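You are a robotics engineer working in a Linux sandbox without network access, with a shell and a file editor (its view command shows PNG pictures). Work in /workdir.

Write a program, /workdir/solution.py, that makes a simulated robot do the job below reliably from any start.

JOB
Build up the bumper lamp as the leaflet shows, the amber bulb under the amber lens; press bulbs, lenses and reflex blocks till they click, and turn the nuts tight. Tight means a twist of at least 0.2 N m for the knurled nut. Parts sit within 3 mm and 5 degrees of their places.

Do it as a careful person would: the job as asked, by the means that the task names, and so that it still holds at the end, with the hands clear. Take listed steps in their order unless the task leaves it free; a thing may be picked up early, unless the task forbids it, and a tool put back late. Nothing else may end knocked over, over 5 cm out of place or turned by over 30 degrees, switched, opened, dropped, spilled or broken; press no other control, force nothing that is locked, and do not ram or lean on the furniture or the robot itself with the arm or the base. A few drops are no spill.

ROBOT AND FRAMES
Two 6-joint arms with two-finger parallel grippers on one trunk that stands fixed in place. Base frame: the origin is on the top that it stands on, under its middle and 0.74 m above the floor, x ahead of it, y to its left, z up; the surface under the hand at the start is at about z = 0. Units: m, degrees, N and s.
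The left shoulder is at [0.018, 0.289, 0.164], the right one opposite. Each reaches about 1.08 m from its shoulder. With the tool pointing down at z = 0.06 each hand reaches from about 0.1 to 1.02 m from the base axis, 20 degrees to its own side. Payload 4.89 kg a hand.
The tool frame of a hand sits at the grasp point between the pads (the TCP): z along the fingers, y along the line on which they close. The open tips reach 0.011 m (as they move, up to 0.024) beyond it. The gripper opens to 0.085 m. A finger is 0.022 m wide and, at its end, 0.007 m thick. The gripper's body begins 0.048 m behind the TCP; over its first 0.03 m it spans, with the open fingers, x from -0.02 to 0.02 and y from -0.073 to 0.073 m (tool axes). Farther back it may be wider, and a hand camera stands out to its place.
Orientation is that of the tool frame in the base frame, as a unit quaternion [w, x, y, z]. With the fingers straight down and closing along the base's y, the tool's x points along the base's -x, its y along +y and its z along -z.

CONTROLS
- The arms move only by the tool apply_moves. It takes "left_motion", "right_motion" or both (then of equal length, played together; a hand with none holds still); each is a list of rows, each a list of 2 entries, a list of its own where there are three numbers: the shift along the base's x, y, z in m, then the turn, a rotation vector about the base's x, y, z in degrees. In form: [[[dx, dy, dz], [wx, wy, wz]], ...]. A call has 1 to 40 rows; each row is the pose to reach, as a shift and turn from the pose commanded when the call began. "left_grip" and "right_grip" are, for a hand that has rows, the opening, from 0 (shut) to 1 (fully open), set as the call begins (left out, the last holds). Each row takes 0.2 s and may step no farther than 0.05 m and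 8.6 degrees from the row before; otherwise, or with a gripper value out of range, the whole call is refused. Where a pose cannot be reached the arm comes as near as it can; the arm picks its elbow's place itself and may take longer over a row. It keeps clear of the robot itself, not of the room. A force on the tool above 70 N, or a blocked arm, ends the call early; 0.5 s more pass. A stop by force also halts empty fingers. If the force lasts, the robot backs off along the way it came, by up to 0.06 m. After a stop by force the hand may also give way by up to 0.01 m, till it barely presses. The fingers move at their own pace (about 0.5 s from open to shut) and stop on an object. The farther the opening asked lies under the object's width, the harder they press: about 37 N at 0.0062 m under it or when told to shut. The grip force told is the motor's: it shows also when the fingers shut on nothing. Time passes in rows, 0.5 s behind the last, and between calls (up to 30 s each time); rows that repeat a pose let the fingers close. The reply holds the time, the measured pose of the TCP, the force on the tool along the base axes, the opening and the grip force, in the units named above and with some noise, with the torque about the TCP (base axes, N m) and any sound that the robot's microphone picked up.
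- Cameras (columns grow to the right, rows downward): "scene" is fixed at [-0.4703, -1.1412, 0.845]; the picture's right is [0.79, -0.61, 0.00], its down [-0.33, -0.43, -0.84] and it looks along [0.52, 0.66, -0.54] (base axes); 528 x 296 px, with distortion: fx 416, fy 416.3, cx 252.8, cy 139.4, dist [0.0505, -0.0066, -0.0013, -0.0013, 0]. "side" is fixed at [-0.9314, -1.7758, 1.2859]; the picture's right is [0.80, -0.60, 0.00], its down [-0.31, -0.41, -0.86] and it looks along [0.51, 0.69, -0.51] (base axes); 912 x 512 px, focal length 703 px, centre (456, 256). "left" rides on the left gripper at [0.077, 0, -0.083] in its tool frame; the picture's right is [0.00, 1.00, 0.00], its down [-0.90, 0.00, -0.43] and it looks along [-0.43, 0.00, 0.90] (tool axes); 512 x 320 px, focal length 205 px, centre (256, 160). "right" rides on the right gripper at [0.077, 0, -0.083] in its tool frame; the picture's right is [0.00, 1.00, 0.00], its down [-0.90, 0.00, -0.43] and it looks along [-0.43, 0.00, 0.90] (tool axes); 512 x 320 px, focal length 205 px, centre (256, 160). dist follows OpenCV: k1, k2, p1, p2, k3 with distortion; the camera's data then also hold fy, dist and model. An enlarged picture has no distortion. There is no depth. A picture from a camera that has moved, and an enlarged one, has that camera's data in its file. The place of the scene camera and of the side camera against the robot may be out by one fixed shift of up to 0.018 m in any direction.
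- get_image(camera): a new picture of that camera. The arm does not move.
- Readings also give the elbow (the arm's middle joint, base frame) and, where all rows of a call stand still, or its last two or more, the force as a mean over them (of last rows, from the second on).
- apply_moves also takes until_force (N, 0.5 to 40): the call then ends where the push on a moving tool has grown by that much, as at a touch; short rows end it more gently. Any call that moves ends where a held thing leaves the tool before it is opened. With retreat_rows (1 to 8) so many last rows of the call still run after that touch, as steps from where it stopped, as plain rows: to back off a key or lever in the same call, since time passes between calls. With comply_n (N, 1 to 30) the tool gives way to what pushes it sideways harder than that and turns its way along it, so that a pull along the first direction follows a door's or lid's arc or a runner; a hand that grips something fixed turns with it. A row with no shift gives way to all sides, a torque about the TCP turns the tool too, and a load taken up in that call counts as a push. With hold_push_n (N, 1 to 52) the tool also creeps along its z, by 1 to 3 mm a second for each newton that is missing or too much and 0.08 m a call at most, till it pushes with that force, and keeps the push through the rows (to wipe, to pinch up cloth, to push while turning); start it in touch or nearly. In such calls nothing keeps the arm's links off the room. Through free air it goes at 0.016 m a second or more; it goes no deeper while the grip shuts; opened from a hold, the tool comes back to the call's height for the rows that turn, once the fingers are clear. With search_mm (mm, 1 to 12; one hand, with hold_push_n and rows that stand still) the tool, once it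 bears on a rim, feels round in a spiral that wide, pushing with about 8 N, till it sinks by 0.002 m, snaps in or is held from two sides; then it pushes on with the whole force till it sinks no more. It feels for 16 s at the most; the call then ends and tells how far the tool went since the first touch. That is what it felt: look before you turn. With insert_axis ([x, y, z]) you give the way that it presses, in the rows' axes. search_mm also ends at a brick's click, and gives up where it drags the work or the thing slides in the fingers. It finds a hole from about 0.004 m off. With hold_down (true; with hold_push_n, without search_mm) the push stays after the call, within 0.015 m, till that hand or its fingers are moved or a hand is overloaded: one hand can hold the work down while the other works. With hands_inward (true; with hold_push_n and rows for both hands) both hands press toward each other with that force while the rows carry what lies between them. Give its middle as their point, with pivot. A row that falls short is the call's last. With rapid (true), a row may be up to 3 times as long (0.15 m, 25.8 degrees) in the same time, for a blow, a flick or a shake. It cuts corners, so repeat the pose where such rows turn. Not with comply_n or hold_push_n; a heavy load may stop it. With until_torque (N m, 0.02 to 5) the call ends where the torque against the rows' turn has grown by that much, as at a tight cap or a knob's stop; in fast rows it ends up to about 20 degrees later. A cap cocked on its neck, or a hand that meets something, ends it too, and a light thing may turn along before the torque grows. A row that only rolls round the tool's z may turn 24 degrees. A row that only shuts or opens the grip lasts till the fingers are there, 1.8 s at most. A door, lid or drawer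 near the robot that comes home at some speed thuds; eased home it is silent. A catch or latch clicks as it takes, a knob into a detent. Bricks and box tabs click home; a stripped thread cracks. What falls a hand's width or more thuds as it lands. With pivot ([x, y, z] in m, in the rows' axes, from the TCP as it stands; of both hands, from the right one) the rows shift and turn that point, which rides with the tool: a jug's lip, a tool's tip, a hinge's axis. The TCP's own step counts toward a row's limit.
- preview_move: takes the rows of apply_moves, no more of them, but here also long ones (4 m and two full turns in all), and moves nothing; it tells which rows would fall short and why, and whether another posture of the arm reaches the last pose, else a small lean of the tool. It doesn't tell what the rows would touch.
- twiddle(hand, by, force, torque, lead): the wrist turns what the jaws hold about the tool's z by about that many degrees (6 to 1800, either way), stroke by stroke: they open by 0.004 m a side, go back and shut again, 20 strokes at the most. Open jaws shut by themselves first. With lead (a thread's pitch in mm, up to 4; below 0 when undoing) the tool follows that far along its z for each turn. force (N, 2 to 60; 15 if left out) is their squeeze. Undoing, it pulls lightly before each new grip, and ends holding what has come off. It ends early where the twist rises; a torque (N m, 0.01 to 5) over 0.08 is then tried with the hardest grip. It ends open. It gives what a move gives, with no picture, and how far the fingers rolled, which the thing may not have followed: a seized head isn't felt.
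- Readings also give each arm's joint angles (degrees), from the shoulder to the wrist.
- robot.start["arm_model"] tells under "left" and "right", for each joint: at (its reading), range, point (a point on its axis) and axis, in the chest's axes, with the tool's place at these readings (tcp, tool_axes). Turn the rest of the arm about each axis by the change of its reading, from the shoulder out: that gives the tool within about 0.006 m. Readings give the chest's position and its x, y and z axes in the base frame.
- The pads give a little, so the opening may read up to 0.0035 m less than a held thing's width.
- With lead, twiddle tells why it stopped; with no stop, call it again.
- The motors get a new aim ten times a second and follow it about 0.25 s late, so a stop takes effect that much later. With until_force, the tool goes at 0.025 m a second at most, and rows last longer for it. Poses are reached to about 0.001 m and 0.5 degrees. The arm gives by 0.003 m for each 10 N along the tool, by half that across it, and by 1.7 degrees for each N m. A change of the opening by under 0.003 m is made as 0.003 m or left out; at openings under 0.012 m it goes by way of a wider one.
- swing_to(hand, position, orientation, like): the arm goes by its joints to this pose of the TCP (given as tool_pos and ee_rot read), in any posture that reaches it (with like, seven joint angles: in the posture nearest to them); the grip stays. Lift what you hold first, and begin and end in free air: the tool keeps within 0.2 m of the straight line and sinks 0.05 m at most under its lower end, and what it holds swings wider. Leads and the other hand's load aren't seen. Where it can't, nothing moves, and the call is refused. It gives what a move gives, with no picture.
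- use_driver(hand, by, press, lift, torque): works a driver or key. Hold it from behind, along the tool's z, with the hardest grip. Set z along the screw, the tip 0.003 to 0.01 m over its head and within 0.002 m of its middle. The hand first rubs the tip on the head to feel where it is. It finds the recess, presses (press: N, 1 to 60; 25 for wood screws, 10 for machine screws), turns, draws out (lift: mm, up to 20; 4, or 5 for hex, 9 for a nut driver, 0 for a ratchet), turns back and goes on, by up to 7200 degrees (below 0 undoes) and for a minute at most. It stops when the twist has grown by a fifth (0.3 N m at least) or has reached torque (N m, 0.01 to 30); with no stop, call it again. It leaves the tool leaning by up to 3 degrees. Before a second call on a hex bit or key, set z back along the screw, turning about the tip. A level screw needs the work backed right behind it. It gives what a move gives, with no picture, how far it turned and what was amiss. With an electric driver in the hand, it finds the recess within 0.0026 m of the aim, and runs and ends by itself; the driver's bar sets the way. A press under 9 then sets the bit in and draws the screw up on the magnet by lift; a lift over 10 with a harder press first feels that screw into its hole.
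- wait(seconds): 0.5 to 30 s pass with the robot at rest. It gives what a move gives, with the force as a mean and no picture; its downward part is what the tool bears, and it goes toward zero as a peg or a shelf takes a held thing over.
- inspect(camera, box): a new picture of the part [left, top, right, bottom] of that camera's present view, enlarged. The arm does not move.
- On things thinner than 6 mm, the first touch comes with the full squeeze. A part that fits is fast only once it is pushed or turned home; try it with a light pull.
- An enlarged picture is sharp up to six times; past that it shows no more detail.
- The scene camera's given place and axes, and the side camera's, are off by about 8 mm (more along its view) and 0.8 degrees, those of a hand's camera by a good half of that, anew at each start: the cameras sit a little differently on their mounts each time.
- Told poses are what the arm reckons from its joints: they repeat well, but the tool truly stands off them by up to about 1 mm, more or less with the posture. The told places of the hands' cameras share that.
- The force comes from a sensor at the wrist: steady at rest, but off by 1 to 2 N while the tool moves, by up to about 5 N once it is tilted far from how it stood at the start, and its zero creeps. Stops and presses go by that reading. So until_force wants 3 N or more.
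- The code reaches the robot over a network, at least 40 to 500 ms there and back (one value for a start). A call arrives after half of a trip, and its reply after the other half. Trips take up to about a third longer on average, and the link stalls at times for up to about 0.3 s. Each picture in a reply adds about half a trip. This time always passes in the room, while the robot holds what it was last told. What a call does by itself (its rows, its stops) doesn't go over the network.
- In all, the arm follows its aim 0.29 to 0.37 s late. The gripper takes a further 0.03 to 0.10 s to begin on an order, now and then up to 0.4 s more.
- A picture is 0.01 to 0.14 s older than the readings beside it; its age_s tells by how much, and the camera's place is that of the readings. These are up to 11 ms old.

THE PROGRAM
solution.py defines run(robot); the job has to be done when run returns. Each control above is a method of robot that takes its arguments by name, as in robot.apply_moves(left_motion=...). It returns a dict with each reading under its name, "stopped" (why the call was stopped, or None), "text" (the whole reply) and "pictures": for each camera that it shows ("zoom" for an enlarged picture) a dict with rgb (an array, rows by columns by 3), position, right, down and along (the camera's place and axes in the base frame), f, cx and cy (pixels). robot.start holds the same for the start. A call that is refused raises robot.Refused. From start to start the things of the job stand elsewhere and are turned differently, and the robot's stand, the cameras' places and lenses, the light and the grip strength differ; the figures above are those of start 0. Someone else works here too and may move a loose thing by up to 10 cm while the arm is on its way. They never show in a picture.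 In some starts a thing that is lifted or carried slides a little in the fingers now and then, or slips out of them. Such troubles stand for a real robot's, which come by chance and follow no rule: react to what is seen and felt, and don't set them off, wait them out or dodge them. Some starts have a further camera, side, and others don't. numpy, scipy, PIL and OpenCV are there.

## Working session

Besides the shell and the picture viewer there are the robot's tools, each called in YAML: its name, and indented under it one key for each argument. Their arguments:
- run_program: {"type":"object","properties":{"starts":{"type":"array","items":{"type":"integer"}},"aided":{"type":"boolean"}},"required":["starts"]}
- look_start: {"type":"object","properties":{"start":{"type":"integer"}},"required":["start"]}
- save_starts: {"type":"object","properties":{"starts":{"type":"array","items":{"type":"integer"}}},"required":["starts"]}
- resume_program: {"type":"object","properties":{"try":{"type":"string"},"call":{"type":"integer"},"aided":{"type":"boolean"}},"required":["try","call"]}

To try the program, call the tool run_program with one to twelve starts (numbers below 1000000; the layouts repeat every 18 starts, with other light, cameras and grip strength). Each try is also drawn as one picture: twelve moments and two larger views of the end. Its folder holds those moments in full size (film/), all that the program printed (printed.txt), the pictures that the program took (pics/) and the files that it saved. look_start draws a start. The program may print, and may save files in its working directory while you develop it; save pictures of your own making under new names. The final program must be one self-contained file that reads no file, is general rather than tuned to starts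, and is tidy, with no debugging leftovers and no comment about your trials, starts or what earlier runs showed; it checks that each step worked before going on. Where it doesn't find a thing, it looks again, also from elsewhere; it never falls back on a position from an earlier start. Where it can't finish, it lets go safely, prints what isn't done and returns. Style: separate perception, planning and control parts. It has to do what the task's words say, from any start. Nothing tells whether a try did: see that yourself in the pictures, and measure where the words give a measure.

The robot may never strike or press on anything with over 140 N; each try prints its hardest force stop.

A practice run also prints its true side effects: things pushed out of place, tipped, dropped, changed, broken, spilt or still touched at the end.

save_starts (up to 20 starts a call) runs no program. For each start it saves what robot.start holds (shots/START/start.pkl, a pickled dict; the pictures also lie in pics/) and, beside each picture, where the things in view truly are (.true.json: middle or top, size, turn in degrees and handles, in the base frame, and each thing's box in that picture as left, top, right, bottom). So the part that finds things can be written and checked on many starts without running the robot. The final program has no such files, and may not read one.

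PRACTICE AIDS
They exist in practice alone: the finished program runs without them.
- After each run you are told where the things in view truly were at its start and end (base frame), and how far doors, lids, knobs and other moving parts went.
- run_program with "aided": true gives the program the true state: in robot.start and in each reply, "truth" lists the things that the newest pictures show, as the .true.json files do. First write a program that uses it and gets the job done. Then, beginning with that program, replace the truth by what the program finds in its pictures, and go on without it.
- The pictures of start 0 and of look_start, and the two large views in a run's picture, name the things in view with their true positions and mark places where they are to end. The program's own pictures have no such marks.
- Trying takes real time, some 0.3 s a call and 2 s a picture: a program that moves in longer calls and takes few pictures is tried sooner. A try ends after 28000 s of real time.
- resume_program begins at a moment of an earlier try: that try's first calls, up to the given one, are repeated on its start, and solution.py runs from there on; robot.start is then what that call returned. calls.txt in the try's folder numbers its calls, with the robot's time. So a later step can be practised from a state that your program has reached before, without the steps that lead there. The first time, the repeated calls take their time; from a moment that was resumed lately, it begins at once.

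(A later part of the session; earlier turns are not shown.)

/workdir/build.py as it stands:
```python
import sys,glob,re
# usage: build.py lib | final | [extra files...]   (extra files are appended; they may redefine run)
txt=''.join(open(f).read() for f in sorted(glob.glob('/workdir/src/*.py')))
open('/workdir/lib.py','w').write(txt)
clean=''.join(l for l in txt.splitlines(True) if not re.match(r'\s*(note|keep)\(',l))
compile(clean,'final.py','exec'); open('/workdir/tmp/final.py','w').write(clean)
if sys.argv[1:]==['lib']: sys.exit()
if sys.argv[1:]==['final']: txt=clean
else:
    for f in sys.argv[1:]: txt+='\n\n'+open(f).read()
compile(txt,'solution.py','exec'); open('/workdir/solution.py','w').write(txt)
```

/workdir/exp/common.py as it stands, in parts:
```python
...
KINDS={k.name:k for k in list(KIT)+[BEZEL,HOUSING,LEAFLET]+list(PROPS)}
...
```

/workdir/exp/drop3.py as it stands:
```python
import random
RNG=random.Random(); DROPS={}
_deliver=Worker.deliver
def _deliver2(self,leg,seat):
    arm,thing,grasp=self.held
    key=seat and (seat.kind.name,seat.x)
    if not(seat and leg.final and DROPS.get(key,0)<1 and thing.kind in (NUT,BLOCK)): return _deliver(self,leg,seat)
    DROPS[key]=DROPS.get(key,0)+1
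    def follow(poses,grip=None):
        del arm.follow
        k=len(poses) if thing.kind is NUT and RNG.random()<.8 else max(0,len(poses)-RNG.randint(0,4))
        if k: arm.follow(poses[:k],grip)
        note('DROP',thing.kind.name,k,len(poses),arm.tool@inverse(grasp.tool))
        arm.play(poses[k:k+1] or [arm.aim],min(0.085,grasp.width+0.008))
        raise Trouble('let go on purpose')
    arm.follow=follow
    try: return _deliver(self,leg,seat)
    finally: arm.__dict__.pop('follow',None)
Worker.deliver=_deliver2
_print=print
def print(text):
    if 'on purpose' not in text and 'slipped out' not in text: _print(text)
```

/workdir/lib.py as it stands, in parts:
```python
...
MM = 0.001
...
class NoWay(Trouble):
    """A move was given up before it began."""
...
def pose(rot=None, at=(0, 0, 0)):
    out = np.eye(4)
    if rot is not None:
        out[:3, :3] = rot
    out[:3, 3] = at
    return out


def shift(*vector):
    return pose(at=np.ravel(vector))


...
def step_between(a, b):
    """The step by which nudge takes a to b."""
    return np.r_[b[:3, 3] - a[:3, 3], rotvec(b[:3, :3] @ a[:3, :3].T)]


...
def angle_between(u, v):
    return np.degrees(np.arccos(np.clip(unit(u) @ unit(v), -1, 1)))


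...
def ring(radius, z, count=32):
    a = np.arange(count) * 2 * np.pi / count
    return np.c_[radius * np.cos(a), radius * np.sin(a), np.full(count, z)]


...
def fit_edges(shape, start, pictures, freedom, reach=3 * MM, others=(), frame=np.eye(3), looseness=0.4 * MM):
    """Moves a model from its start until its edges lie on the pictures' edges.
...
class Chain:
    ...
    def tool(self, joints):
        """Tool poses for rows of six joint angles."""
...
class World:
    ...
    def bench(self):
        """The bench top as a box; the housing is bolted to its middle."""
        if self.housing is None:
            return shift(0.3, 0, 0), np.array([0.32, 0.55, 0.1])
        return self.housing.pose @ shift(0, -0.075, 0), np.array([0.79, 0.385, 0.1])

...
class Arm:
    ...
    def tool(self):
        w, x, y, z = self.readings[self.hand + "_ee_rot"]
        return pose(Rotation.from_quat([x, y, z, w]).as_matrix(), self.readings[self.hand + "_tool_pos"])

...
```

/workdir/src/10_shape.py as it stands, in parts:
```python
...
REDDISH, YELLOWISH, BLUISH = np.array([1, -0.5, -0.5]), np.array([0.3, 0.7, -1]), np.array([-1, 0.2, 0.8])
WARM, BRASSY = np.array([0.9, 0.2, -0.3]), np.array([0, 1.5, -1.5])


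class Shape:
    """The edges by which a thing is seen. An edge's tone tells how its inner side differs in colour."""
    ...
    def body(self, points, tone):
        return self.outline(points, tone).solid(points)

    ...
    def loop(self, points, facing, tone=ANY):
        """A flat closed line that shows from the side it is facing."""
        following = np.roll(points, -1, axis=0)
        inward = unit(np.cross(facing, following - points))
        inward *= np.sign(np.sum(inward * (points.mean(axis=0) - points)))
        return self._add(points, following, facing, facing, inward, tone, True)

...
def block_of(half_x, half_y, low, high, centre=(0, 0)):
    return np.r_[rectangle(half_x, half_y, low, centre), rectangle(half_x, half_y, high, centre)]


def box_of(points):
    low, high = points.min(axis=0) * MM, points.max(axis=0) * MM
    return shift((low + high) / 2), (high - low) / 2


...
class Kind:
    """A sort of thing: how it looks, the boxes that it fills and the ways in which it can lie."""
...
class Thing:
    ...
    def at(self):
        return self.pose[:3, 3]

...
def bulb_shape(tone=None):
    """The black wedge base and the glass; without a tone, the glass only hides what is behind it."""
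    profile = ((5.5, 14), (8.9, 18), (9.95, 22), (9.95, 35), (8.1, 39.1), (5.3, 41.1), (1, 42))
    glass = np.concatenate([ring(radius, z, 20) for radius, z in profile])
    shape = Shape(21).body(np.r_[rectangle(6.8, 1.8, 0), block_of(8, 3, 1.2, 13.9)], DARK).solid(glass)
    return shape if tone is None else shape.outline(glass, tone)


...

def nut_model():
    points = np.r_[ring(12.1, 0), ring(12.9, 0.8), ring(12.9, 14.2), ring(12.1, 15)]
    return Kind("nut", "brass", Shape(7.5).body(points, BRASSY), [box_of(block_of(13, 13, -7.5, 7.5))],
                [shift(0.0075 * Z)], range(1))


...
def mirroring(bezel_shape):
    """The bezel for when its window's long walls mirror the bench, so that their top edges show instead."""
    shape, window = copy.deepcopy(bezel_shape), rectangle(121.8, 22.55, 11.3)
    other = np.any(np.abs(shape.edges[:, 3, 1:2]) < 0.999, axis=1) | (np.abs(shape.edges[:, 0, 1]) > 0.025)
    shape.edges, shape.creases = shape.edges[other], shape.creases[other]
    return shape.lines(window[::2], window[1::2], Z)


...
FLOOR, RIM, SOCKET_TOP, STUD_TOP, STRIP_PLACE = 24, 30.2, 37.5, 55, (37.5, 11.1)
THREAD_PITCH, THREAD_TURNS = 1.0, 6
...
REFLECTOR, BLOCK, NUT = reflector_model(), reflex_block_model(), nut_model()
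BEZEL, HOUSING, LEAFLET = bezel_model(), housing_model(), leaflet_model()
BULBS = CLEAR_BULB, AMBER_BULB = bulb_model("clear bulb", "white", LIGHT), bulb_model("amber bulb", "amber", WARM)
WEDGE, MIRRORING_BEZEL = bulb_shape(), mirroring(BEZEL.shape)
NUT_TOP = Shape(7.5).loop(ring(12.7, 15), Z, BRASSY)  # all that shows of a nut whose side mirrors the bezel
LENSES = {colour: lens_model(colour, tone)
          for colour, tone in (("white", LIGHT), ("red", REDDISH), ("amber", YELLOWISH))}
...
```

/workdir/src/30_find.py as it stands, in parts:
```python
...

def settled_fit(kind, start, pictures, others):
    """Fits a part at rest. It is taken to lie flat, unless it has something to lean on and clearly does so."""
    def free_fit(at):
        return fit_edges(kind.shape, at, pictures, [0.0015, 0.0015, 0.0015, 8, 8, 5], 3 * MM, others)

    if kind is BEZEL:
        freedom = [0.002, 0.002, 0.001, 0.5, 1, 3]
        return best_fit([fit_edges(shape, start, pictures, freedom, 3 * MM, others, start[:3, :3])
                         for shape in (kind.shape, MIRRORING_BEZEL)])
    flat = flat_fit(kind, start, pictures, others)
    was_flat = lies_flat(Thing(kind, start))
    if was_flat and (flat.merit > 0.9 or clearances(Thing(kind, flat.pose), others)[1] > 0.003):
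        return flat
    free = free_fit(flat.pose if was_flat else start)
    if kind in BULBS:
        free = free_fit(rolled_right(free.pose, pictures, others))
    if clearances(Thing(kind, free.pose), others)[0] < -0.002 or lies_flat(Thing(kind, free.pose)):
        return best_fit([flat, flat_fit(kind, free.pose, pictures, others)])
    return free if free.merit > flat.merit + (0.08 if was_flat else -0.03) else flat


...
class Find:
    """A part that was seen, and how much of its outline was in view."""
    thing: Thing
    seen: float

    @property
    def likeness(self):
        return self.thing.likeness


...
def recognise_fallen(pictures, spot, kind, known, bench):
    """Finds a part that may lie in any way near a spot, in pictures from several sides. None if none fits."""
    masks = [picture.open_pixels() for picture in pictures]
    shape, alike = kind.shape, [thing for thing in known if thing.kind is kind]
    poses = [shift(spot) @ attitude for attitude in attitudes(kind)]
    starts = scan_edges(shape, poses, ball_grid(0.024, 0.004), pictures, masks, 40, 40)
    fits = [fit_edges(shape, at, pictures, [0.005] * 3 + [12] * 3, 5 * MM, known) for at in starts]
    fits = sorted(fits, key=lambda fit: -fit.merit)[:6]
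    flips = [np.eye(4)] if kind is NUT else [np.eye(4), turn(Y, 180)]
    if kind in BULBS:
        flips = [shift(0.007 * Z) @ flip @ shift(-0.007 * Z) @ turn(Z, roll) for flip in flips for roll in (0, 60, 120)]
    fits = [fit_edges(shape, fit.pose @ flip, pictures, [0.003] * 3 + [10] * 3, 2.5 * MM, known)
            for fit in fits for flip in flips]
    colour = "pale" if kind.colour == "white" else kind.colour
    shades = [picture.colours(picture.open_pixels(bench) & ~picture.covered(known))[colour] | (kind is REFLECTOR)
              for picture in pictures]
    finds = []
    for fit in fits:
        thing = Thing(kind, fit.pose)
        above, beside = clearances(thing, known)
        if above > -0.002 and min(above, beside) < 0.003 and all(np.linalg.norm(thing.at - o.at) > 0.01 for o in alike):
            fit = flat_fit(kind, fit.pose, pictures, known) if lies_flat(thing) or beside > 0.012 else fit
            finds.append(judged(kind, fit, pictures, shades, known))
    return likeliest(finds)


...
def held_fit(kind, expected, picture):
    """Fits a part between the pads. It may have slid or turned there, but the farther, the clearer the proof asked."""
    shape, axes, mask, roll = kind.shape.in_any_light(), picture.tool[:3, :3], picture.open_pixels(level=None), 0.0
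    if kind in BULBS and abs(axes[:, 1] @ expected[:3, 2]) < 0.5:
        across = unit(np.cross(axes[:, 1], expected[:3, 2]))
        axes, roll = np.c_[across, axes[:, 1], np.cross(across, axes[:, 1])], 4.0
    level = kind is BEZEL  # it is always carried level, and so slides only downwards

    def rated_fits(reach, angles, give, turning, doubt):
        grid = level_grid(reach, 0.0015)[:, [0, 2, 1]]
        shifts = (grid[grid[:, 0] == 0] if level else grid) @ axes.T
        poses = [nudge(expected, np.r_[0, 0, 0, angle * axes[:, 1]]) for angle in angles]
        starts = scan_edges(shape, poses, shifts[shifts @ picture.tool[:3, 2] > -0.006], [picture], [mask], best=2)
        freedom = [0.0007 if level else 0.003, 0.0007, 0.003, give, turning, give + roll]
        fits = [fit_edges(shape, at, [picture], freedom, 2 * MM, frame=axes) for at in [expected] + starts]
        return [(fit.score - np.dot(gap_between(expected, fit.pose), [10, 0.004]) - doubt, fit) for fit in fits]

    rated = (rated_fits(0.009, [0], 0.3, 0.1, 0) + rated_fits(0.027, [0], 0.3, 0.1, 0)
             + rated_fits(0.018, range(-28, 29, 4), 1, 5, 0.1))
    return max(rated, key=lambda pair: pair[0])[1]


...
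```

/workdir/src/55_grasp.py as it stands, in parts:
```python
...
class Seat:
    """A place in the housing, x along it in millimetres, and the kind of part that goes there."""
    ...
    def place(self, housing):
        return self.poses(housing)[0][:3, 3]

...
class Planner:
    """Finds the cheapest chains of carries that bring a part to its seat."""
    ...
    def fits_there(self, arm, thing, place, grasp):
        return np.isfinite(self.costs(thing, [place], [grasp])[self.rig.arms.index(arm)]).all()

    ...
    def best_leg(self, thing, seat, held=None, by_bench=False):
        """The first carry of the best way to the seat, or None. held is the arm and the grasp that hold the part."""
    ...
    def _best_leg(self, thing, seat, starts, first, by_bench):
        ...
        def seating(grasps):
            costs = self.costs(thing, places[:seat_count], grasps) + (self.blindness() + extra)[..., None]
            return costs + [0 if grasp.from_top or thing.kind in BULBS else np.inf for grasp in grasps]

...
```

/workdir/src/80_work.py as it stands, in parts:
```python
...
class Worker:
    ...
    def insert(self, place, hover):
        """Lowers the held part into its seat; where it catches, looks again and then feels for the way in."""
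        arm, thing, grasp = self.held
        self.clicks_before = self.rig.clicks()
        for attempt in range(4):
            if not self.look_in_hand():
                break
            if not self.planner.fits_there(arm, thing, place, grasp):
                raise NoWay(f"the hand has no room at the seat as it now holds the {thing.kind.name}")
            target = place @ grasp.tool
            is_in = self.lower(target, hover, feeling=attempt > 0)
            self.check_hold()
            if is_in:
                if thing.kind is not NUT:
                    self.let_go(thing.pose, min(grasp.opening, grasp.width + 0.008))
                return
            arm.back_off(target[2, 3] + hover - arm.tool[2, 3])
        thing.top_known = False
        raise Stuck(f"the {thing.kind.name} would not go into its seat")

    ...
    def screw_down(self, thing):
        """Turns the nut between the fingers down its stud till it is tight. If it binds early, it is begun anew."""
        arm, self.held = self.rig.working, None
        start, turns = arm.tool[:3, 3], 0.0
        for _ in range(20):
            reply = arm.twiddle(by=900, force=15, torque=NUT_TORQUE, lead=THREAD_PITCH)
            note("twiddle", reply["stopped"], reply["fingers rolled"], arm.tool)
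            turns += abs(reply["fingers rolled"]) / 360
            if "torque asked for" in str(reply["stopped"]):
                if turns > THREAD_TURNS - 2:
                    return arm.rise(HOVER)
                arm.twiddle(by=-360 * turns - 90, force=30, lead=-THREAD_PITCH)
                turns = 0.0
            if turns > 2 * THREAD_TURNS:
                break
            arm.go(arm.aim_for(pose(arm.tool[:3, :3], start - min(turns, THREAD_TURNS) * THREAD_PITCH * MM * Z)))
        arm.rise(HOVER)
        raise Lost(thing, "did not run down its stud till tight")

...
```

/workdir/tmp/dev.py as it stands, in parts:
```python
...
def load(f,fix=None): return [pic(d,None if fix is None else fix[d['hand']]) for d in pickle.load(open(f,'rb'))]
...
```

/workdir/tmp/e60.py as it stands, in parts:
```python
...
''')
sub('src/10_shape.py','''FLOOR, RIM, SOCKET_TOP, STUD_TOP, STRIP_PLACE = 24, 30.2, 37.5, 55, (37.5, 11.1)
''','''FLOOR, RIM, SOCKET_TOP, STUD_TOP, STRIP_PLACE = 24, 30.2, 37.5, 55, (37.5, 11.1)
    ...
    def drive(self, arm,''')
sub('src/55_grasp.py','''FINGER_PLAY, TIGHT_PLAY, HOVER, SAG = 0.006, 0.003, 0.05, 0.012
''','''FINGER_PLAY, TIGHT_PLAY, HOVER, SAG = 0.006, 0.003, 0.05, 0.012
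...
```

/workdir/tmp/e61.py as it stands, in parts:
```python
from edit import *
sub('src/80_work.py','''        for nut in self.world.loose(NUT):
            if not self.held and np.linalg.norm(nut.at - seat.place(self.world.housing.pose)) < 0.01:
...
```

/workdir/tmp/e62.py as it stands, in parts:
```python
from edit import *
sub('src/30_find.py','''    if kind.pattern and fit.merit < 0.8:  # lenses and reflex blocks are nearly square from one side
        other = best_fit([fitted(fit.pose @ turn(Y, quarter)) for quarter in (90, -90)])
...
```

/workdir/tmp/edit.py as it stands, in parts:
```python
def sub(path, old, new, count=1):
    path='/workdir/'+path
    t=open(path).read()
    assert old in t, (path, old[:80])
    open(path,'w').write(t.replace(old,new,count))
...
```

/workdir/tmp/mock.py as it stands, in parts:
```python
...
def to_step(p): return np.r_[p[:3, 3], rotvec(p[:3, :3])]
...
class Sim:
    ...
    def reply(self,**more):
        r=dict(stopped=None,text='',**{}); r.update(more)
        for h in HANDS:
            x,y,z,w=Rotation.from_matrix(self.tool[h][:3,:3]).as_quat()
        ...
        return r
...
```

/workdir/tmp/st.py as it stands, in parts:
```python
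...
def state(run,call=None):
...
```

```bash
cd /workdir && cat > tmp/e63.py <<'E'
from edit import *
sub('src/10_shape.py','''def nut_model():
    points = np.r_[ring(12.1, 0), ring(12.9, 0.8), ring(12.9, 14.2), ring(12.1, 15)]
    return Kind("nut", "brass", Shape(7.5).body(points, BRASSY), [box_of(block_of(13, 13, -7.5, 7.5))],
                [shift(0.0075 * Z)], range(1))
''','''def nut_shape(tone):
    return Shape(7.5).body(np.r_[ring(12.1, 0), ring(12.9, 0.8), ring(12.9, 14.2), ring(12.1, 15)], tone)


def nut_model():
    return Kind("nut", "brass", nut_shape(BRASSY), [box_of(block_of(13, 13, -7.5, 7.5))], [shift(0.0075 * Z)], range(1))
''')
sub('src/10_shape.py','''WARM, BRASSY = np.array([0.9, 0.2, -0.3]), np.array([0, 1.5, -1.5])
''','''WARM, BRASSY, BRASS_ON_BLACK = np.array([0.9, 0.2, -0.3]), np.array([0, 1.5, -1.5]), np.array([0.13, 1.63, -1.37])
''')
sub('src/10_shape.py','''WEDGE, MIRRORING_BEZEL = bulb_shape(), mirroring(BEZEL.shape)
NUT_TOP = Shape(7.5).loop(ring(12.7, 15), Z, BRASSY)  # all that shows of a nut whose side mirrors the bezel
''','''WEDGE, MIRRORING_BEZEL, NUT_ON_LAMP = bulb_shape(), mirroring(BEZEL.shape), nut_shape(BRASS_ON_BLACK)
NUT_TOP = Shape(7.5).loop(ring(12.7, 15), Z, BRASS_ON_BLACK)  # all that shows of a nut whose side mirrors the bezel
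''')
sub('src/30_find.py','''def settled_fit(kind, start, pictures, others):
''','''def shape_at(kind, place):
    return NUT_ON_LAMP if kind is NUT and place[2] > RIM * MM else kind.shape


def settled_fit(kind, start, pictures, others):
''')
sub('src/30_find.py','''        return fit_edges(kind.shape, at, pictures, [0.0015, 0.0015, 0.0015, 8, 8, 5], 3 * MM, others)
''','''        return fit_edges(shape_at(kind, at[:3, 3]), at, pictures, [0.0015, 0.0015, 0.0015, 8, 8, 5], 3 * MM, others)
''')
sub('src/30_find.py','''    shape, alike = kind.shape, [thing for''','''    shape, alike = shape_at(kind, spot), [thing for''')
sub('src/30_find.py','''range(-28, 29, 4)''','''range(-44, 45, 4)''')
sub('src/55_grasp.py','''    @property
    def from_top(self):
        return self.tool[2, 2] < -0.96
''','''    def can_seat(self, kind):
        """Whether the hand stands over the part well enough to put it in, or to turn it."""
        return kind in BULBS or angle_between(self.tool[:3, 2], -Z) < (6 if kind is NUT else 16)
''')
sub('src/55_grasp.py','''[0 if grasp.from_top or thing.kind in BULBS else np.inf for grasp in grasps]''','''[0 if grasp.can_seat(thing.kind) else np.inf for grasp in grasps]''')
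sub('src/80_work.py','''            if not self.planner.fits_there(arm, thing, place, grasp):
                raise NoWay(f"the hand has no room at the seat as it now holds the {thing.kind.name}")
''','''            if not (grasp.can_seat(thing.kind) and self.planner.fits_there(arm, thing, place, grasp)):
                raise NoWay(f"the hand cannot seat the {thing.kind.name} as it now holds it")
''')
sub('src/80_work.py','''            if turns > 2 * THREAD_TURNS:
''','''            if turns > 2 * THREAD_TURNS or "hold nothing" in str(reply["stopped"]):
''')
E
cd tmp && python3 e63.py && cd .. && grep -n from_top src/*.py; python3 build.py lib && cat > tmp/t61.py <<'E'
from st import *
lib.note=lambda *a:None
for run,calls,x in (('039_start620',(681,686),-150),('039_start623',(518,523),-150),('039_start624',(544,549),150)):
    ps=load('/workdir/runs/%s/kept.pkl'%run)
    sel=[p for p in ps if p.name=='spot' and calls[0]<=p.extra['call']<=calls[-1]]
    rig=state(run); w=rig.world
    known=[Thing(lib.KINDS[n],a) for n,a in sel[0].extra['known']]
    r=recognise_fallen(sel,sel[0].extra['spot'],NUT,known,w.bench()); print(run,r and (r.likeness,r.seen,to_step(r.thing.pose)*U))
    for p in sel:
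        f=settled_fit(NUT,r.thing.pose,[p],known); print('   ',f.merit,step_between(r.thing.pose,f.pose)*U)
    w.things=[t for t in w.things if t.kind is not NUT or t.fitted]+[r.thing]
    leg=Planner(rig).best_leg(r.thing,Seat(NUT,x)); print(leg and (leg.arm.hand,leg.final,leg.cost,leg.grasp.play,to_step(r.thing.pose@leg.grasp.tool)*U,to_step(leg.place)*U))
    s=[p for p in ps if p.name=='seated' and p.extra['kind']=='nut']
    print('seated',[round(fit_edges(NUT_TOP,p.extra['start'],[p],[0.0015, 0.0015, 0.002, 3, 3, 3],3*MM,[Thing(lib.KINDS[n],a) for n,a in p.extra['known']]).score,2) for p in s])
ps=load('/workdir/runs/039_start620/kept.pkl')
for p in ps:
    if p.name=='held' and 460<=p.extra['call']<=490:
        f=held_fit(BLOCK,p.extra['start'],p); print(p.extra['call'],f.score,step_between(p.extra['start'],f.pose)*U)
E
cd tmp; python3 t61.py; grep -n "" ../runs/039_start623/log.txt | sed -n 378,410p | grep -v "hold nothing" | cut -c1-200
```

```text
039_start620 (np.float64(0.6265681520118846), np.float64(1.0), array([ 213.25, -258.49,   55.17, -109.76,   23.81,  105.18]))
    0.5194089510759763 [-0.39  0.07  0.6  -1.33  1.71  0.32]
    0.8897611688227384 [ 0.25 -0.12  1.22  1.42  0.83 -0.85]
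    0.697816916281835 [ 0.44 -0.14 -0.19 -1.55 -2.39 -0.7 ]
('left', np.False_, np.float64(21.35973128163807), 0.006, array([ 197.39, -248.97,   73.39,  153.71,  -42.61,   56.92]), array([ 300. ,  140. ,    7.5,   -0. ,   -0. , -120. ]))
seated [0.07]
039_start623 (np.float64(0.6780769825334271), np.float64(1.0), array([ 207.65, -233.05,   55.83,  -28.19,   92.93,   77.4 ]))
    0.5258315675705779 [ 0.07 -0.4   0.08 -0.02  1.14  2.41]
    0.7007548119606279 [-0.05  0.41  0.96 -3.33  0.86 -0.17]
    0.8614108798088325 [ 0.12 -0.22  0.27 -0.25  2.75 -0.03]
('right', np.False_, np.float64(26.948528571403546), 0.006, array([ 207.22, -234.05,   79.85, -149.31,  -97.93,   -3.36]), array([ 340.  , -320.  ,   13.  ,   78.51,   48.82,  -39.59]))
seated [0.04, 0.88, 0.91, 0.92, 0.88, 0.89]
039_start624 (np.float64(0.7403085592654879), np.float64(1.0), array([257.91, 181.83,  54.94,  66.02,  71.28, -68.21]))
    0.7469668562950834 [ 0.23  0.13  0.02  1.3  -0.78 -0.37]
    0.7946997366007987 [ 0.12 -0.77  1.48  1.49 -5.13 -0.35]
    0.6039054773530331 [ 0.06 -0.16  1.4  -7.67 -1.59  1.71]
('left', np.False_, np.float64(27.905055773506085), 0.006, array([ 257.9 ,  182.03,   78.98,  130.41, -123.6 ,    0.54]), array([100.  , 140.  ,  13.  , -49.9 ,  79.26,  48.07]))
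seated [0.06, 0.04]
461 0.6616500853877061 [-6.62  3.66 -5.09  0.   -0.    0.08]
467 0.9704880363353229 [ -0.41  -1.59  -3.97  37.18 -20.23   0.1 ]
472 0.695328656089506 [ 1.03 -0.9  -0.1  -0.   -0.    0.09]
477 0.6880060492975768 [-0.83 -0.13  0.14 -0.   -0.    0.04]
482 0.655986884650016 [ 0.32 -0.19  0.51  0.   -0.    0.04]
487 0.9625824801387712 [-0.4  -0.13 -5.24 33.57  0.68 -0.02]
378:1558 #681 TROUBLE the nut did not run down its stud till tight
379:1561 #684 seated 0.5352 1 [-0.1 -0.1 0.0 2.4 0.8 0.0]
380:1561 #684 ADD nut [199.9 -250.4 55.4 0.1 0.0 89.9] [0.001001 0.001927 1] (knurled nut [-0.08177 -0.4068 0.4158] -70 0)
381:1571 #691 changes ([0.336 -0.132 0.01374] [0.312 -0.012 0.02375] [0.348 -0.008 0.02375] [0.364 -0.208 0.02347] [0.212 0.192 0.012] [0.22 -0.228 0.05375] [0.316 -0.212 0.02347] [0.236 0.252 0.012])
382:1573 #693 spot [0.22 -0.228 0.05375] None
383:1573 #693 cross 1 None
384:1575 #695 spot [0.22 -0.228 0.05375] None
385:1575 #695 cross 2 None
386:1577 #697 spot [0.22 -0.228 0.05375] None
387:1577 #697 cross 3 None
388:1589 #697 fallen (nut 0.3987 0.8417 [211.1 -227.6 55.2 -65.5 74.1 77.5])
389:1593 #698 spot [0.336 -0.132 0.01374] None
390:1593 #698 cross 1 None
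391:1596 #701 spot [0.336 -0.132 0.01374] None
392:1596 #701 cross 2 None
393:1598 #703 spot [0.336 -0.132 0.01374] None
394:1598 #703 cross 3 None
395:1607 #703 fallen None
396:1612 #705 spot [0.312 -0.012 0.02375] None
397:1612 #705 cross 1 None
398:1614 #707 spot [0.312 -0.012 0.02375] None
399:1614 #707 cross 2 None
400:1618 #710 spot [0.312 -0.012 0.02375] None
401:1618 #710 cross 3 None
402:1627 #710 fallen (nut 0 0.9736 [309.3 -10.4 15.7 50.7 56.6 -79.4])
403:1631 #711 spot [0.348 -0.008 0.02375] None
404:1631 #711 cross 1 None
405:1633 #713 spot [0.348 -0.008 0.02375] None
406:1633 #713 cross 2 None
407:1637 #716 spot [0.348 -0.008 0.02375] None
408:1637 #716 cross 3 None
409:1647 #716 fallen None
410:1653 #719 spot [0.1999 -0.2504 0.06712] None
```

```bash
cd /workdir && grep -h -A6 "ADD nut \[.* 5[0-9]\.[0-9] " runs/039_start62[1245]/log.txt | cut -c1-170 | head -30; echo ...; grep -n "" runs/039_start623/log.txt | sed -n '430,520p' | grep -v "cross\|spot \|fallen\|changes" | head -20 | cut -c1-200; grep -n "" runs/039_start621/log.txt | grep -B8 -A12 "not gripped" | cut -c1-200
```

```text
1428 #557 ADD nut [251.0 -400.0 54.5 0.2 0.1 90.1] [0.000533 0.002841 1] (knurled nut [1.017 -0.03576 -0.4818] 46 0)
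1463 #561 twiddle None 900 [250.1 -399.8 73.2 127.0 126.6 -0.4]
1502 #563 twiddle None 900 [250.1 -399.1 71.1 126.7 126.0 -0.5]
1529 #565 twiddle the twist at the wrist rose to the torque asked for 386 [250.2 -399.6 69.2 112.1 139.3 -2.0]
1529 #566 STATE None
1529 #566 ===== nut 150
1531 #566 leg nut (right True 0.9912 0.006 [-0.0 0.0 20.0 155.9 -90.0 0.0] [250.4 -100.0 55.7 0.2 0.0 150.1])
--
1648 #633 ADD nut [490.8 -90.6 12.7 -79.9 58.6 73.7] [-0.995 -0.1003 0.0003757] (knurled nut [0.7541 0.3854 0.7318] -169 90)
1649 #633 leg nut (right False 89.08 0.003 [-25.5 -2.6 16.7 -160.8 -8.1 -75.0] [420.0 -60.0 7.5 0.0 0.0 90.0])
1664 #638 refit nut 0.9085 1 [-1.1 0.2 0.5 -0.3 1.3 0.3]
1665 #640 down False [-0.0 0.4 -0.5 0.0 0.1 -0.1]
1666 #641 shut 0.0217 0.0255
1668 #642 leg nut (right False 12.52 0.003 [-25.6 -2.0 16.7 -161.3 -6.3 -75.2] [420.0 -60.0 7.5 0.0 0.0 90.0])
1673 #644 in hand 0.9378 0.6708 [0.6 -0.7 -0.1 0.0 -0.0 0.0]
--
1356 #551 ADD nut [249.9 -299.2 55.1 0.2 0.1 89.8] [0.0004608 0.003481 1] (knurled nut [-0.1025 0.7945 0.08288] -17 0)
1394 #555 twiddle None 520 [250.2 -300.0 73.9 53.4 -171.8 -0.5]
1427 #557 twiddle None 420 [250.2 -300.3 72.9 -52.5 171.4 0.9]
1462 #559 twiddle None 410 [250.3 -300.0 71.4 -67.5 166.1 -0.2]
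1501 #561 twiddle None 420 [250.2 -299.9 70.2 -66.5 166.4 -0.5]
1547 #563 twiddle the twist at the wrist rose to the torque asked for 389 [250.3 -299.9 68.4 -78.1 162.1 -0.5]
1547 #564 STATE None
--
1603 #594 ADD nut [251.1 0.8 55.2 0.2 0.1 89.8] [0.0004608 0.003481 1] (knurled nut [1.104 0.792 0.2211] -167 0)
1638 #598 twiddle None 900 [250.6 0.3 72.8 0.7 -179.7 -0.5]
1672 #600 twiddle None 900 [250.2 0.2 70.8 1.4 -179.8 -0.4]
1707 #602 twiddle the twist at the wrist rose to the torque asked for 431 [250.5 0.5 70.2 46.8 -173.7 -0.0]
1708 #603 STATE None
1709 #605 seated 0.9661 0.5458 [0.7 0.8 -0.1 0.2 -0.4 -0.1]
...
434:1801 #800 twiddle it has come off its thread and is still held 29 [200.1 -250.2 75.9 75.3 162.6 -0.5]
435:1841 #802 twiddle the grip shut on nothing 92 [198.5 -249.2 86.3 141.3 110.8 0.4]
436:1842 #803 TROUBLE the right arm fell short by 0.011 m
437:1846 #804 TROUBLE the right arm fell short by 0.010 m
438:1851 #808 twiddle the jaws are shut, and hold nothing 0 [200.5 -249.6 86.6 179.7 0.4 0.2]
439:1853 #810 twiddle the jaws are shut, and hold nothing 0 [200.5 -249.6 86.6 179.7 0.4 0.2]
440:1855 #812 twiddle the jaws are shut, and hold nothing 0 [200.5 -249.6 86.6 179.7 0.4 0.2]
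441:1856 #814 twiddle the jaws are shut, and hold nothing 0 [200.5 -249.6 86.6 179.7 0.4 0.2]
442:1858 #816 twiddle the jaws are shut, and hold nothing 0 [200.5 -249.6 86.6 179.7 0.4 0.2]
443:1859 #818 twiddle the jaws are shut, and hold nothing 0 [200.5 -249.6 86.6 179.7 0.4 0.2]
444:1861 #820 twiddle the jaws are shut, and hold nothing 0 [200.5 -249.6 86.6 179.7 0.4 0.2]
445:1862 #822 twiddle the jaws are shut, and hold nothing 0 [201.4 -249.4 86.5 179.7 0.4 0.2]
446:1864 #824 twiddle the jaws are shut, and hold nothing 0 [200.6 -249.7 86.6 179.7 0.4 0.2]
447:1865 #826 twiddle the jaws are shut, and hold nothing 0 [200.6 -249.7 86.6 179.7 0.4 0.2]
448:1867 #828 twiddle the jaws are shut, and hold nothing 0 [200.6 -249.7 86.6 179.7 0.4 0.2]
449:1868 #830 twiddle the jaws are shut, and hold nothing 0 [200.6 -249.7 86.6 179.7 0.4 0.2]
450:1870 #832 twiddle the jaws are shut, and hold nothing 0 [200.6 -249.7 86.6 179.7 0.4 0.2]
451:1871 #834 twiddle the jaws are shut, and hold nothing 0 [200.6 -249.7 86.6 179.7 0.4 0.2]
452:1873 #836 twiddle the jaws are shut, and hold nothing 0 [200.3 -248.7 86.4 179.7 0.4 0.2]
453:1874 #838 twiddle the jaws are shut, and hold nothing 0 [200.5 -249.5 86.3 179.7 0.4 0.2]
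357:1591 #603 spot [0.492 -0.088 0.012] (nut 0.2803 1 [490.2 -89.5 7.5 0.0 -0.0 1.1])
358:1591 #603 cross 3 None
359:1600 #603 fallen (nut 0.7761 1 [490.9 -90.7 12.9 61.2 73.5 -59.1])
360:1600 #603 ADD nut [490.9 -90.7 12.9 61.2 73.5 -59.1] [-0.9996 0.02789 0.001122] (knurled nut [-0.0797 0.2709 -0.09543] -168 90)
361:1600 #603 leg nut (right False 142.8 0.003 [-28.6 0.8 -5.8 126.5 -1.8 126.5] [420.0 -60.0 13.0 61.2 73.5 -59.1])
362:1614 #608 refit nut 0.8219 1 [-1.4 -0.3 0.4 0.6 -2.5 -0.4]
363:1615 #610 down False [0.7 -0.2 -0.0 -0.0 -0.2 0.0]
364:1616 #611 shut 0.0213 0.0255
365:1617 #613 TROUBLE the nut was not gripped as planned
366:1619 #615 seated 0.007433 1 [-0.1 0.1 -0.1 0.0 -0.2 0.0]
367:1621 #619 spot [0.484 -0.092 0.012] (nut 0.1769 1 [494.2 -96.4 7.5 -0.0 0.0 2.5])
368:1630 #626 changes ([0.496 -0.088 0.012] [0.372 -0.144 0.02361] [0.328 -0.148 0.02361] [0.352 -0.184 0.01408] [0.356 -0.268 0.01408] [0.328 -0.34 0.012] [0.348 -0.056 0.012])
369:1632 #628 spot [0.496 -0.088 0.012] (nut 0.1556 1 [494.6 -96.6 7.5 -0.0 -0.0 -0.3])
370:1632 #628 cross 1 (nut 0.1556 1 [494.6 -96.6 7.5 -0.0 -0.0 -0.3])
371:1634 #630 spot [0.496 -0.088 0.012] (nut 0.3244 1 [490.7 -91.6 7.5 -0.0 0.0 -1.5])
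372:1634 #630 cross 2 None
373:1638 #633 spot [0.496 -0.088 0.012] (nut 0.2341 1 [489.2 -91.1 7.5 0.0 0.0 -1.5])
374:1639 #633 cross 3 None
375:1648 #633 fallen (nut 0.7681 1 [490.8 -90.6 12.7 -79.9 58.6 73.7])
376:1648 #633 ADD nut [490.8 -90.6 12.7 -79.9 58.6 73.7] [-0.995 -0.1003 0.0003757] (knurled nut [0.7541 0.3854 0.7318] -169 90)
377:1649 #633 leg nut (right False 89.08 0.003 [-25.5 -2.6 16.7 -160.8 -8.1 -75.0] [420.0 -60.0 7.5 0.0 0.0 90.0])
```

```bash
cd /workdir && sed -i 's/DROPS.get(key,0)<1 and thing.kind in (NUT,BLOCK)/DROPS.get(key,0)<2 and thing.kind in (NUT,)/; s/RNG.random()<.8/RNG.random()<.9/' exp/drop3.py && python3 build.py lib && python3 tmp/lint.py | grep -v "undefined .* top"; python3 build.py exp/common.py exp/drop3.py
```

```text
2629 lines
```

run_program:
  starts: [626,627,628,629,630,631]
  aided: true

```text
start 626: the program ran to its end; ended at 1619 s after 503 calls; force stops 0; side effects: none; picture: runs/040_start626/film.png
truly, at the start (base frame, m): chrome reflector middle [0.22, 0.29, 0.01], turned -57.0 degrees; chrome reflector middle [0.251, 0.411, 0.01], turned 56.0 degrees; chrome reflector middle [0.387, 0.335, 0.01], turned 151.0 degrees; lamp bezel middle [0.323, -0.108, 0.017], turned 94.0 degrees; amber bulb middle [0.346, 0.248, 0.01], turned 114.0 degrees; clear bulb middle [0.113, 0.147, 0.01], turned 168.0 degrees; clear bulb middle [0.399, 0.129, 0.01], turned -114.0 degrees; amber lamp lens middle [0.162, -0.534, 0.022], turned 150.0 degrees; red lamp lens middle [0.31, -0.332, 0.022], turned -60.0 degrees; white lamp lens middle [0.293, -0.497, 0.022], turned -92.0 degrees; red reflex block middle [0.226, -0.344, 0.013], turned -63.0 degrees; red reflex block middle [0.033, -0.299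, 0.013], turned -111.0 degrees; knurled nut middle [0.291, -0.407, 0.008], turned -52.0 degrees; knurled nut middle [0.43, -0.47, 0.008], turned -45.0 degrees; leaflet middle [0.548, -0.076, 0.133], turned -88.0 degrees; bezel rest middle [0.37, -0.05, 0.006], turned -90.0 degrees
truly, at the end (base frame, m): chrome reflector middle [0.25, -0.114, 0.034], turned 90.0 degrees; chrome reflector middle [0.25, 0.013, 0.034], turned 90.0 degrees; chrome reflector middle [0.25, -0.05, 0.034], turned 90.0 degrees; lamp bezel middle [0.25, -0.05, 0.036], turned 90.0 degrees; amber bulb middle [0.25, 0.014, 0.049], turned 89.0 degrees; clear bulb middle [0.25, -0.05, 0.049], turned 89.0 degrees; clear bulb middle [0.25, -0.114, 0.049], turned 90.0 degrees; amber lamp lens middle [0.25, 0.014, 0.051], turned 90.0 degrees; red lamp lens middle [0.25, -0.05, 0.051], turned -90.0 degrees; white lamp lens middle [0.25, -0.114, 0.051], turned 90.0 degrees; red reflex block middle [0.25, -0.159, 0.037], turned 90.0 degrees; red reflex block middle [0.25, 0.059, 0.037], turned 90.0 degrees; knurled nut middle [0.25, -0.2, 0.049], turned 103.0 degrees; knurled nut middle [0.25, 0.1, 0.049], turned -140.0 degrees
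The lamp is built up.

start 627: the program ran to its end; ended at 1885 s after 727 calls; force stops 0; side effects: none; picture: runs/040_start627/film.png
truly, at the start (base frame, m): chrome reflector middle [0.103, -0.061, 0.01], turned -131.0 degrees; chrome reflector middle [0.152, -0.229, 0.01], turned -114.0 degrees; chrome reflector middle [0.175, 0.085, 0.01], turned -147.0 degrees; lamp bezel middle [0.349, -0.209, 0.018], turned -90.0 degrees; amber bulb middle [0.38, 0.002, 0.01], turned 127.0 degrees; clear bulb middle [0.223, 0.23, 0.01], turned 68.0 degrees; clear bulb middle [0.372, 0.232, 0.01], turned 28.0 degrees; amber lamp lens middle [0.465, -0.632, 0.022], turned 94.0 degrees; red lamp lens middle [0.199, -0.532, 0.022], turned -134.0 degrees; white lamp lens middle [0.254, -0.762, 0.022], turned -134.0 degrees; red reflex block middle [0.387, -0.542, 0.013], turned -102.0 degrees; red reflex block middle [0.101, -0.704, 0.013], turned -70.0 degrees; knurled nut middle [0.298, -0.662, 0.008], turned -114.0 degrees; knurled nut middle [0.094, -0.639, 0.008], turned 108.0 degrees; leaflet middle [0.569, -0.209, 0.133], turned -79.0 degrees; bulb stand middle [0.315, 0.07, 0.008], turned -90.0 degrees
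truly, at the end (base frame, m): chrome reflector middle [0.25, -0.186, 0.034], turned -90.0 degrees; chrome reflector middle [0.25, -0.314, 0.034], turned -90.0 degrees; chrome reflector middle [0.25, -0.25, 0.034], turned -90.0 degrees; lamp bezel middle [0.25, -0.25, 0.036], turned -90.0 degrees; amber bulb middle [0.25, -0.186, 0.049], turned 89.0 degrees; clear bulb middle [0.25, -0.314, 0.049], turned 91.0 degrees; clear bulb middle [0.25, -0.25, 0.049], turned 91.0 degrees; amber lamp lens middle [0.25, -0.186, 0.051], turned 90.0 degrees; red lamp lens middle [0.25, -0.25, 0.051], turned -90.0 degrees; white lamp lens middle [0.25, -0.314, 0.051], turned 90.0 degrees; red reflex block middle [0.25, -0.359, 0.037], turned -90.0 degrees; red reflex block middle [0.25, -0.141, 0.037], turned 90.0 degrees; knurled nut middle [0.15, -0.401, 0.008], turned 29.0 degrees; knurled nut middle [0.141, -0.508, 0.012], turned 86.0 degrees
While fitting the clear bulb: the clear bulb does not stand in its seat.
While fitting the nut: the nut lies where no grasp was found for it.
While fitting the nut: the nut lies where no grasp was found for it.
While fitting the nut: the nut lies where no grasp was found for it.
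While fitting the nut: the nut lies where no grasp was found for it.
While fitting the nut: the nut lies where no grasp was found for it.
While fitting the nut: the nut lies where no grasp was found for it.
While fitting the nut: the nut lies where no grasp was found for it.
While fitting the nut: the nut lies where no grasp was found for it.
Stopped: the nut could not be fitted. Not fitted: nut, nut.

start 628: the program ran to its end; ended at 1632 s after 603 calls; force stops 0; side effects: none; picture: runs/040_start628/film.png
truly, at the start (base frame, m): chrome reflector middle [0.258, 0.351, 0.01], turned 95.0 degrees; chrome reflector middle [0.409, 0.391, 0.01], turned -137.0 degrees; chrome reflector middle [0.069, 0.253, 0.01], turned -90.0 degrees; lamp bezel middle [0.357, 0.015, 0.018], turned 75.0 degrees; amber bulb middle [0.138, 0.204, 0.01], turned -27.0 degrees; clear bulb middle [0.146, 0.058, 0.01], turned 107.0 degrees; clear bulb middle [0.326, 0.296, 0.012], turned -34.0 degrees; amber lamp lens middle [0.353, -0.453, 0.022], turned 2.0 degrees; red lamp lens middle [0.374, -0.286, 0.022], turned 172.0 degrees; white lamp lens middle [0.01, -0.168, 0.022], turned -30.0 degrees; red reflex block middle [0.097, -0.202, 0.013], turned 69.0 degrees; red reflex block middle [0.174, -0.221, 0.013], turned -60.0 degrees; knurled nut middle [0.14, -0.02, 0.008], turned 32.0 degrees; knurled nut middle [0.322, -0.2, 0.008], turned 33.0 degrees; leaflet middle [0.591, 0.011, 0.133], turned -82.0 degrees; bezel rest middle [0.35, 0.029, 0.006], turned -91.0 degrees
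truly, at the end (base frame, m): chrome reflector middle [0.25, 0.05, 0.034], turned -90.0 degrees; chrome reflector middle [0.25, 0.114, 0.034], turned 90.0 degrees; chrome reflector middle [0.25, -0.014, 0.034], turned 90.0 degrees; lamp bezel middle [0.251, 0.049, 0.036], turned 90.0 degrees; amber bulb middle [0.25, 0.114, 0.049], turned -91.0 degrees; clear bulb middle [0.25, -0.014, 0.049], turned -90.0 degrees; clear bulb middle [0.25, 0.05, 0.049], turned 89.0 degrees; amber lamp lens middle [0.25, 0.114, 0.051], turned 90.0 degrees; red lamp lens middle [0.25, 0.05, 0.051], turned -90.0 degrees; white lamp lens middle [0.25, -0.014, 0.051], turned 90.0 degrees; red reflex block middle [0.25, -0.059, 0.037], turned 89.0 degrees; knurled nut middle [0.25, -0.1, 0.05], turned -60.0 degrees; knurled nut middle [0.057, 0.062, 0.012], turned 27.0 degrees
While fitting the nut: the nut lies where no grasp was found for it.
While fitting the nut: the nut lies where no grasp was found for it.
While fitting the nut: the nut lies where no grasp was found for it.
While fitting the nut: the nut lies where no grasp was found for it.
While fitting the nut: the nut lies where no grasp was found for it.
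While fitting the nut: the nut lies where no grasp was found for it.
While fitting the nut: the nut lies where no grasp was found for it.
While fitting the nut: the nut lies where no grasp was found for it.
Stopped: the nut could not be fitted. Not fitted: nut.

start 629: the program ran to its end; ended at 1548 s after 528 calls; force stops 0; side effects: none; picture: runs/040_start629/film.png
truly, at the start (base frame, m): chrome reflector middle [0.215, 0.163, 0.01], turned -131.0 degrees; chrome reflector middle [0.386, 0.374, 0.01], turned 20.0 degrees; chrome reflector middle [0.056, 0.293, 0.01], turned 101.0 degrees; lamp bezel middle [0.399, -0.112, 0.018], turned -85.0 degrees; amber bulb middle [0.494, 0.125, 0.01], turned 117.0 degrees; clear bulb middle [0.114, 0.186, 0.01], turned 0.0 degrees; amber lamp lens middle [0.398, -0.552, 0.022], turned 159.0 degrees; red lamp lens middle [0.263, -0.339, 0.022], turned 14.0 degrees; white lamp lens middle [0.056, -0.167, 0.022], turned 27.0 degrees; red reflex block middle [0.423, -0.358, 0.013], turned 45.0 degrees; red reflex block middle [0.227, -0.595, 0.013], turned 4.0 degrees; knurled nut middle [0.374, -0.416, 0.008], turned -16.0 degrees; knurled nut middle [0.268, -0.426, 0.008], turned 84.0 degrees; parts box middle [0.645, -0.62, 0.05], turned -86.0 degrees; leaflet middle [0.611, -0.18, 0.133], turned -93.0 degrees; spray can middle [0.665, 0.46, 0.1], turned -96.0 degrees
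truly, at the end (base frame, m): chrome reflector middle [0.25, -0.165, 0.034], turned -90.0 degrees; chrome reflector middle [0.25, -0.099, 0.034], turned 90.0 degrees; chrome reflector middle [0.25, -0.036, 0.034], turned 89.0 degrees; lamp bezel middle [0.25, -0.099, 0.036], turned -90.0 degrees; clear bulb middle [0.25, -0.1, 0.049], turned 89.0 degrees; amber lamp lens middle [0.25, -0.036, 0.051], turned 90.0 degrees; red lamp lens middle [0.25, -0.1, 0.051], turned -90.0 degrees; white lamp lens middle [0.25, -0.164, 0.051], turned -90.0 degrees; red reflex block middle [0.25, -0.209, 0.037], turned 90.0 degrees; red reflex block middle [0.25, 0.009, 0.037], turned 91.0 degrees; knurled nut middle [0.25, 0.05, 0.049], turned -121.0 degrees; knurled nut middle [0.25, -0.25, 0.049], turned -107.0 degrees
The lamp is built up.

start 630: the program ran to its end; ended at 1542 s after 592 calls; force stops 0; side effects: none; picture: runs/040_start630/film.png
truly, at the start (base frame, m): chrome reflector middle [0.157, 0.263, 0.01], turned -166.0 degrees; chrome reflector middle [0.08, 0.103, 0.01], turned -142.0 degrees; chrome reflector middle [0.413, 0.12, 0.01], turned 53.0 degrees; lamp bezel middle [0.401, -0.132, 0.015], turned 93.0 degrees; amber bulb middle [0.123, 0.023, 0.01], turned -84.0 degrees; clear bulb middle [0.092, -0.191, 0.01], turned 85.0 degrees; clear bulb middle [0.397, 0.294, 0.01], turned -18.0 degrees; amber lamp lens middle [0.261, -0.672, 0.022], turned 151.0 degrees; red lamp lens middle [0.451, -0.424, 0.022], turned 88.0 degrees; white lamp lens middle [0.089, -0.272, 0.022], turned -62.0 degrees; red reflex block middle [0.493, -0.612, 0.013], turned 158.0 degrees; red reflex block middle [0.062, -0.575, 0.013], turned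 -34.0 degrees; knurled nut middle [0.29, -0.399, 0.008], turned 87.0 degrees; knurled nut middle [0.262, -0.556, 0.008], turned 104.0 degrees; leaflet middle [0.607, -0.153, 0.133], turned -87.0 degrees; bezel rest middle [0.37, -0.15, 0.006], turned -90.0 degrees
truly, at the end (base frame, m): chrome reflector middle [0.25, -0.15, 0.034], turned -90.0 degrees; chrome reflector middle [0.25, -0.215, 0.034], turned 89.0 degrees; lamp bezel middle [0.25, -0.15, 0.036], turned 90.0 degrees; amber bulb middle [0.25, -0.086, 0.049], turned 89.0 degrees; clear bulb middle [0.25, -0.214, 0.049], turned 90.0 degrees; amber lamp lens middle [0.25, -0.086, 0.051], turned 90.0 degrees; red lamp lens middle [0.25, -0.15, 0.051], turned 90.0 degrees; white lamp lens middle [0.25, -0.214, 0.051], turned 90.0 degrees; red reflex block middle [0.25, -0.259, 0.037], turned -91.0 degrees; red reflex block middle [0.25, -0.041, 0.037], turned -90.0 degrees; knurled nut middle [0.25, -0.3, 0.05], turned -122.0 degrees; knurled nut middle [0.25, 0.0, 0.049], turned -87.0 degrees
While fitting the reflector: the left hand lost what it held.
The lamp is built up.

start 631: the program ran to its end; ended at 2257 s after 736 calls; force stops 0; side effects: none; picture: runs/040_start631/film.png
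truly, at the start (base frame, m): chrome reflector middle [0.133, 0.241, 0.01], turned 3.0 degrees; chrome reflector middle [0.437, 0.401, 0.01], turned 136.0 degrees; chrome reflector middle [0.179, 0.464, 0.01], turned 152.0 degrees; lamp bezel middle [0.415, -0.031, 0.012], turned 81.0 degrees; amber bulb middle [0.376, 0.315, 0.01], turned 174.0 degrees; clear bulb middle [0.25, 0.583, 0.01], turned -113.0 degrees; clear bulb middle [0.376, 0.493, 0.01], turned 22.0 degrees; amber lamp lens middle [0.281, -0.327, 0.022], turned 22.0 degrees; red lamp lens middle [0.088, 0.119, 0.022], turned -172.0 degrees; white lamp lens middle [0.396, -0.271, 0.022], turned 116.0 degrees; red reflex block middle [0.296, -0.107, 0.013], turned 64.0 degrees; red reflex block middle [0.183, -0.121, 0.013], turned 49.0 degrees; knurled nut middle [0.192, -0.059, 0.008], turned -108.0 degrees; knurled nut middle [0.092, -0.215, 0.008], turned 31.0 degrees; leaflet middle [0.592, 0.077, 0.133], turned -88.0 degrees; bezel rest middle [0.37, 0.15, 0.006], turned -90.0 degrees
truly, at the end (base frame, m): chrome reflector middle [0.25, 0.15, 0.034], turned -90.0 degrees; chrome reflector middle [0.25, 0.086, 0.034], turned 90.0 degrees; lamp bezel middle [0.25, 0.15, 0.036], turned 90.0 degrees; amber bulb middle [0.25, 0.214, 0.049], turned -90.0 degrees; clear bulb middle [0.25, 0.15, 0.049], turned -89.0 degrees; clear bulb middle [0.25, 0.086, 0.049], turned -89.0 degrees; amber lamp lens middle [0.25, 0.214, 0.051], turned -90.0 degrees; red lamp lens middle [0.25, 0.15, 0.051], turned 90.0 degrees; white lamp lens middle [0.25, 0.086, 0.051], turned -90.0 degrees; red reflex block middle [0.25, 0.041, 0.037], turned 90.0 degrees; red reflex block middle [0.25, 0.259, 0.037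], turned 90.0 degrees; knurled nut middle [0.135, -0.371, 0.012], turned 91.0 degrees; knurled nut middle [0.25, 0.0, 0.05], turned 151.0 degrees
While fitting the reflector: the reflector was not gripped as planned.
While fitting the nut: the nut lies where no grasp was found for it.
While fitting the nut: the nut lies where no grasp was found for it.
While fitting the nut: the nut lies where no grasp was found for it.
While fitting the nut: the nut lies where no grasp was found for it.
While fitting the nut: the nut lies where no grasp was found for it.
While fitting the nut: the nut lies where no grasp was found for it.
While fitting the nut: the nut lies where no grasp was found for it.
While fitting the nut: the nut lies where no grasp was found for it.
While fitting the nut: the nut lies where no grasp was found for it.
While fitting the nut: the nut lies where no grasp was found for it.
While fitting the nut: the nut lies where no grasp was found for it.
While fitting the nut: the nut lies where no grasp was found for it.
Stopped: the nut could not be fitted. Not fitted: nut.
```

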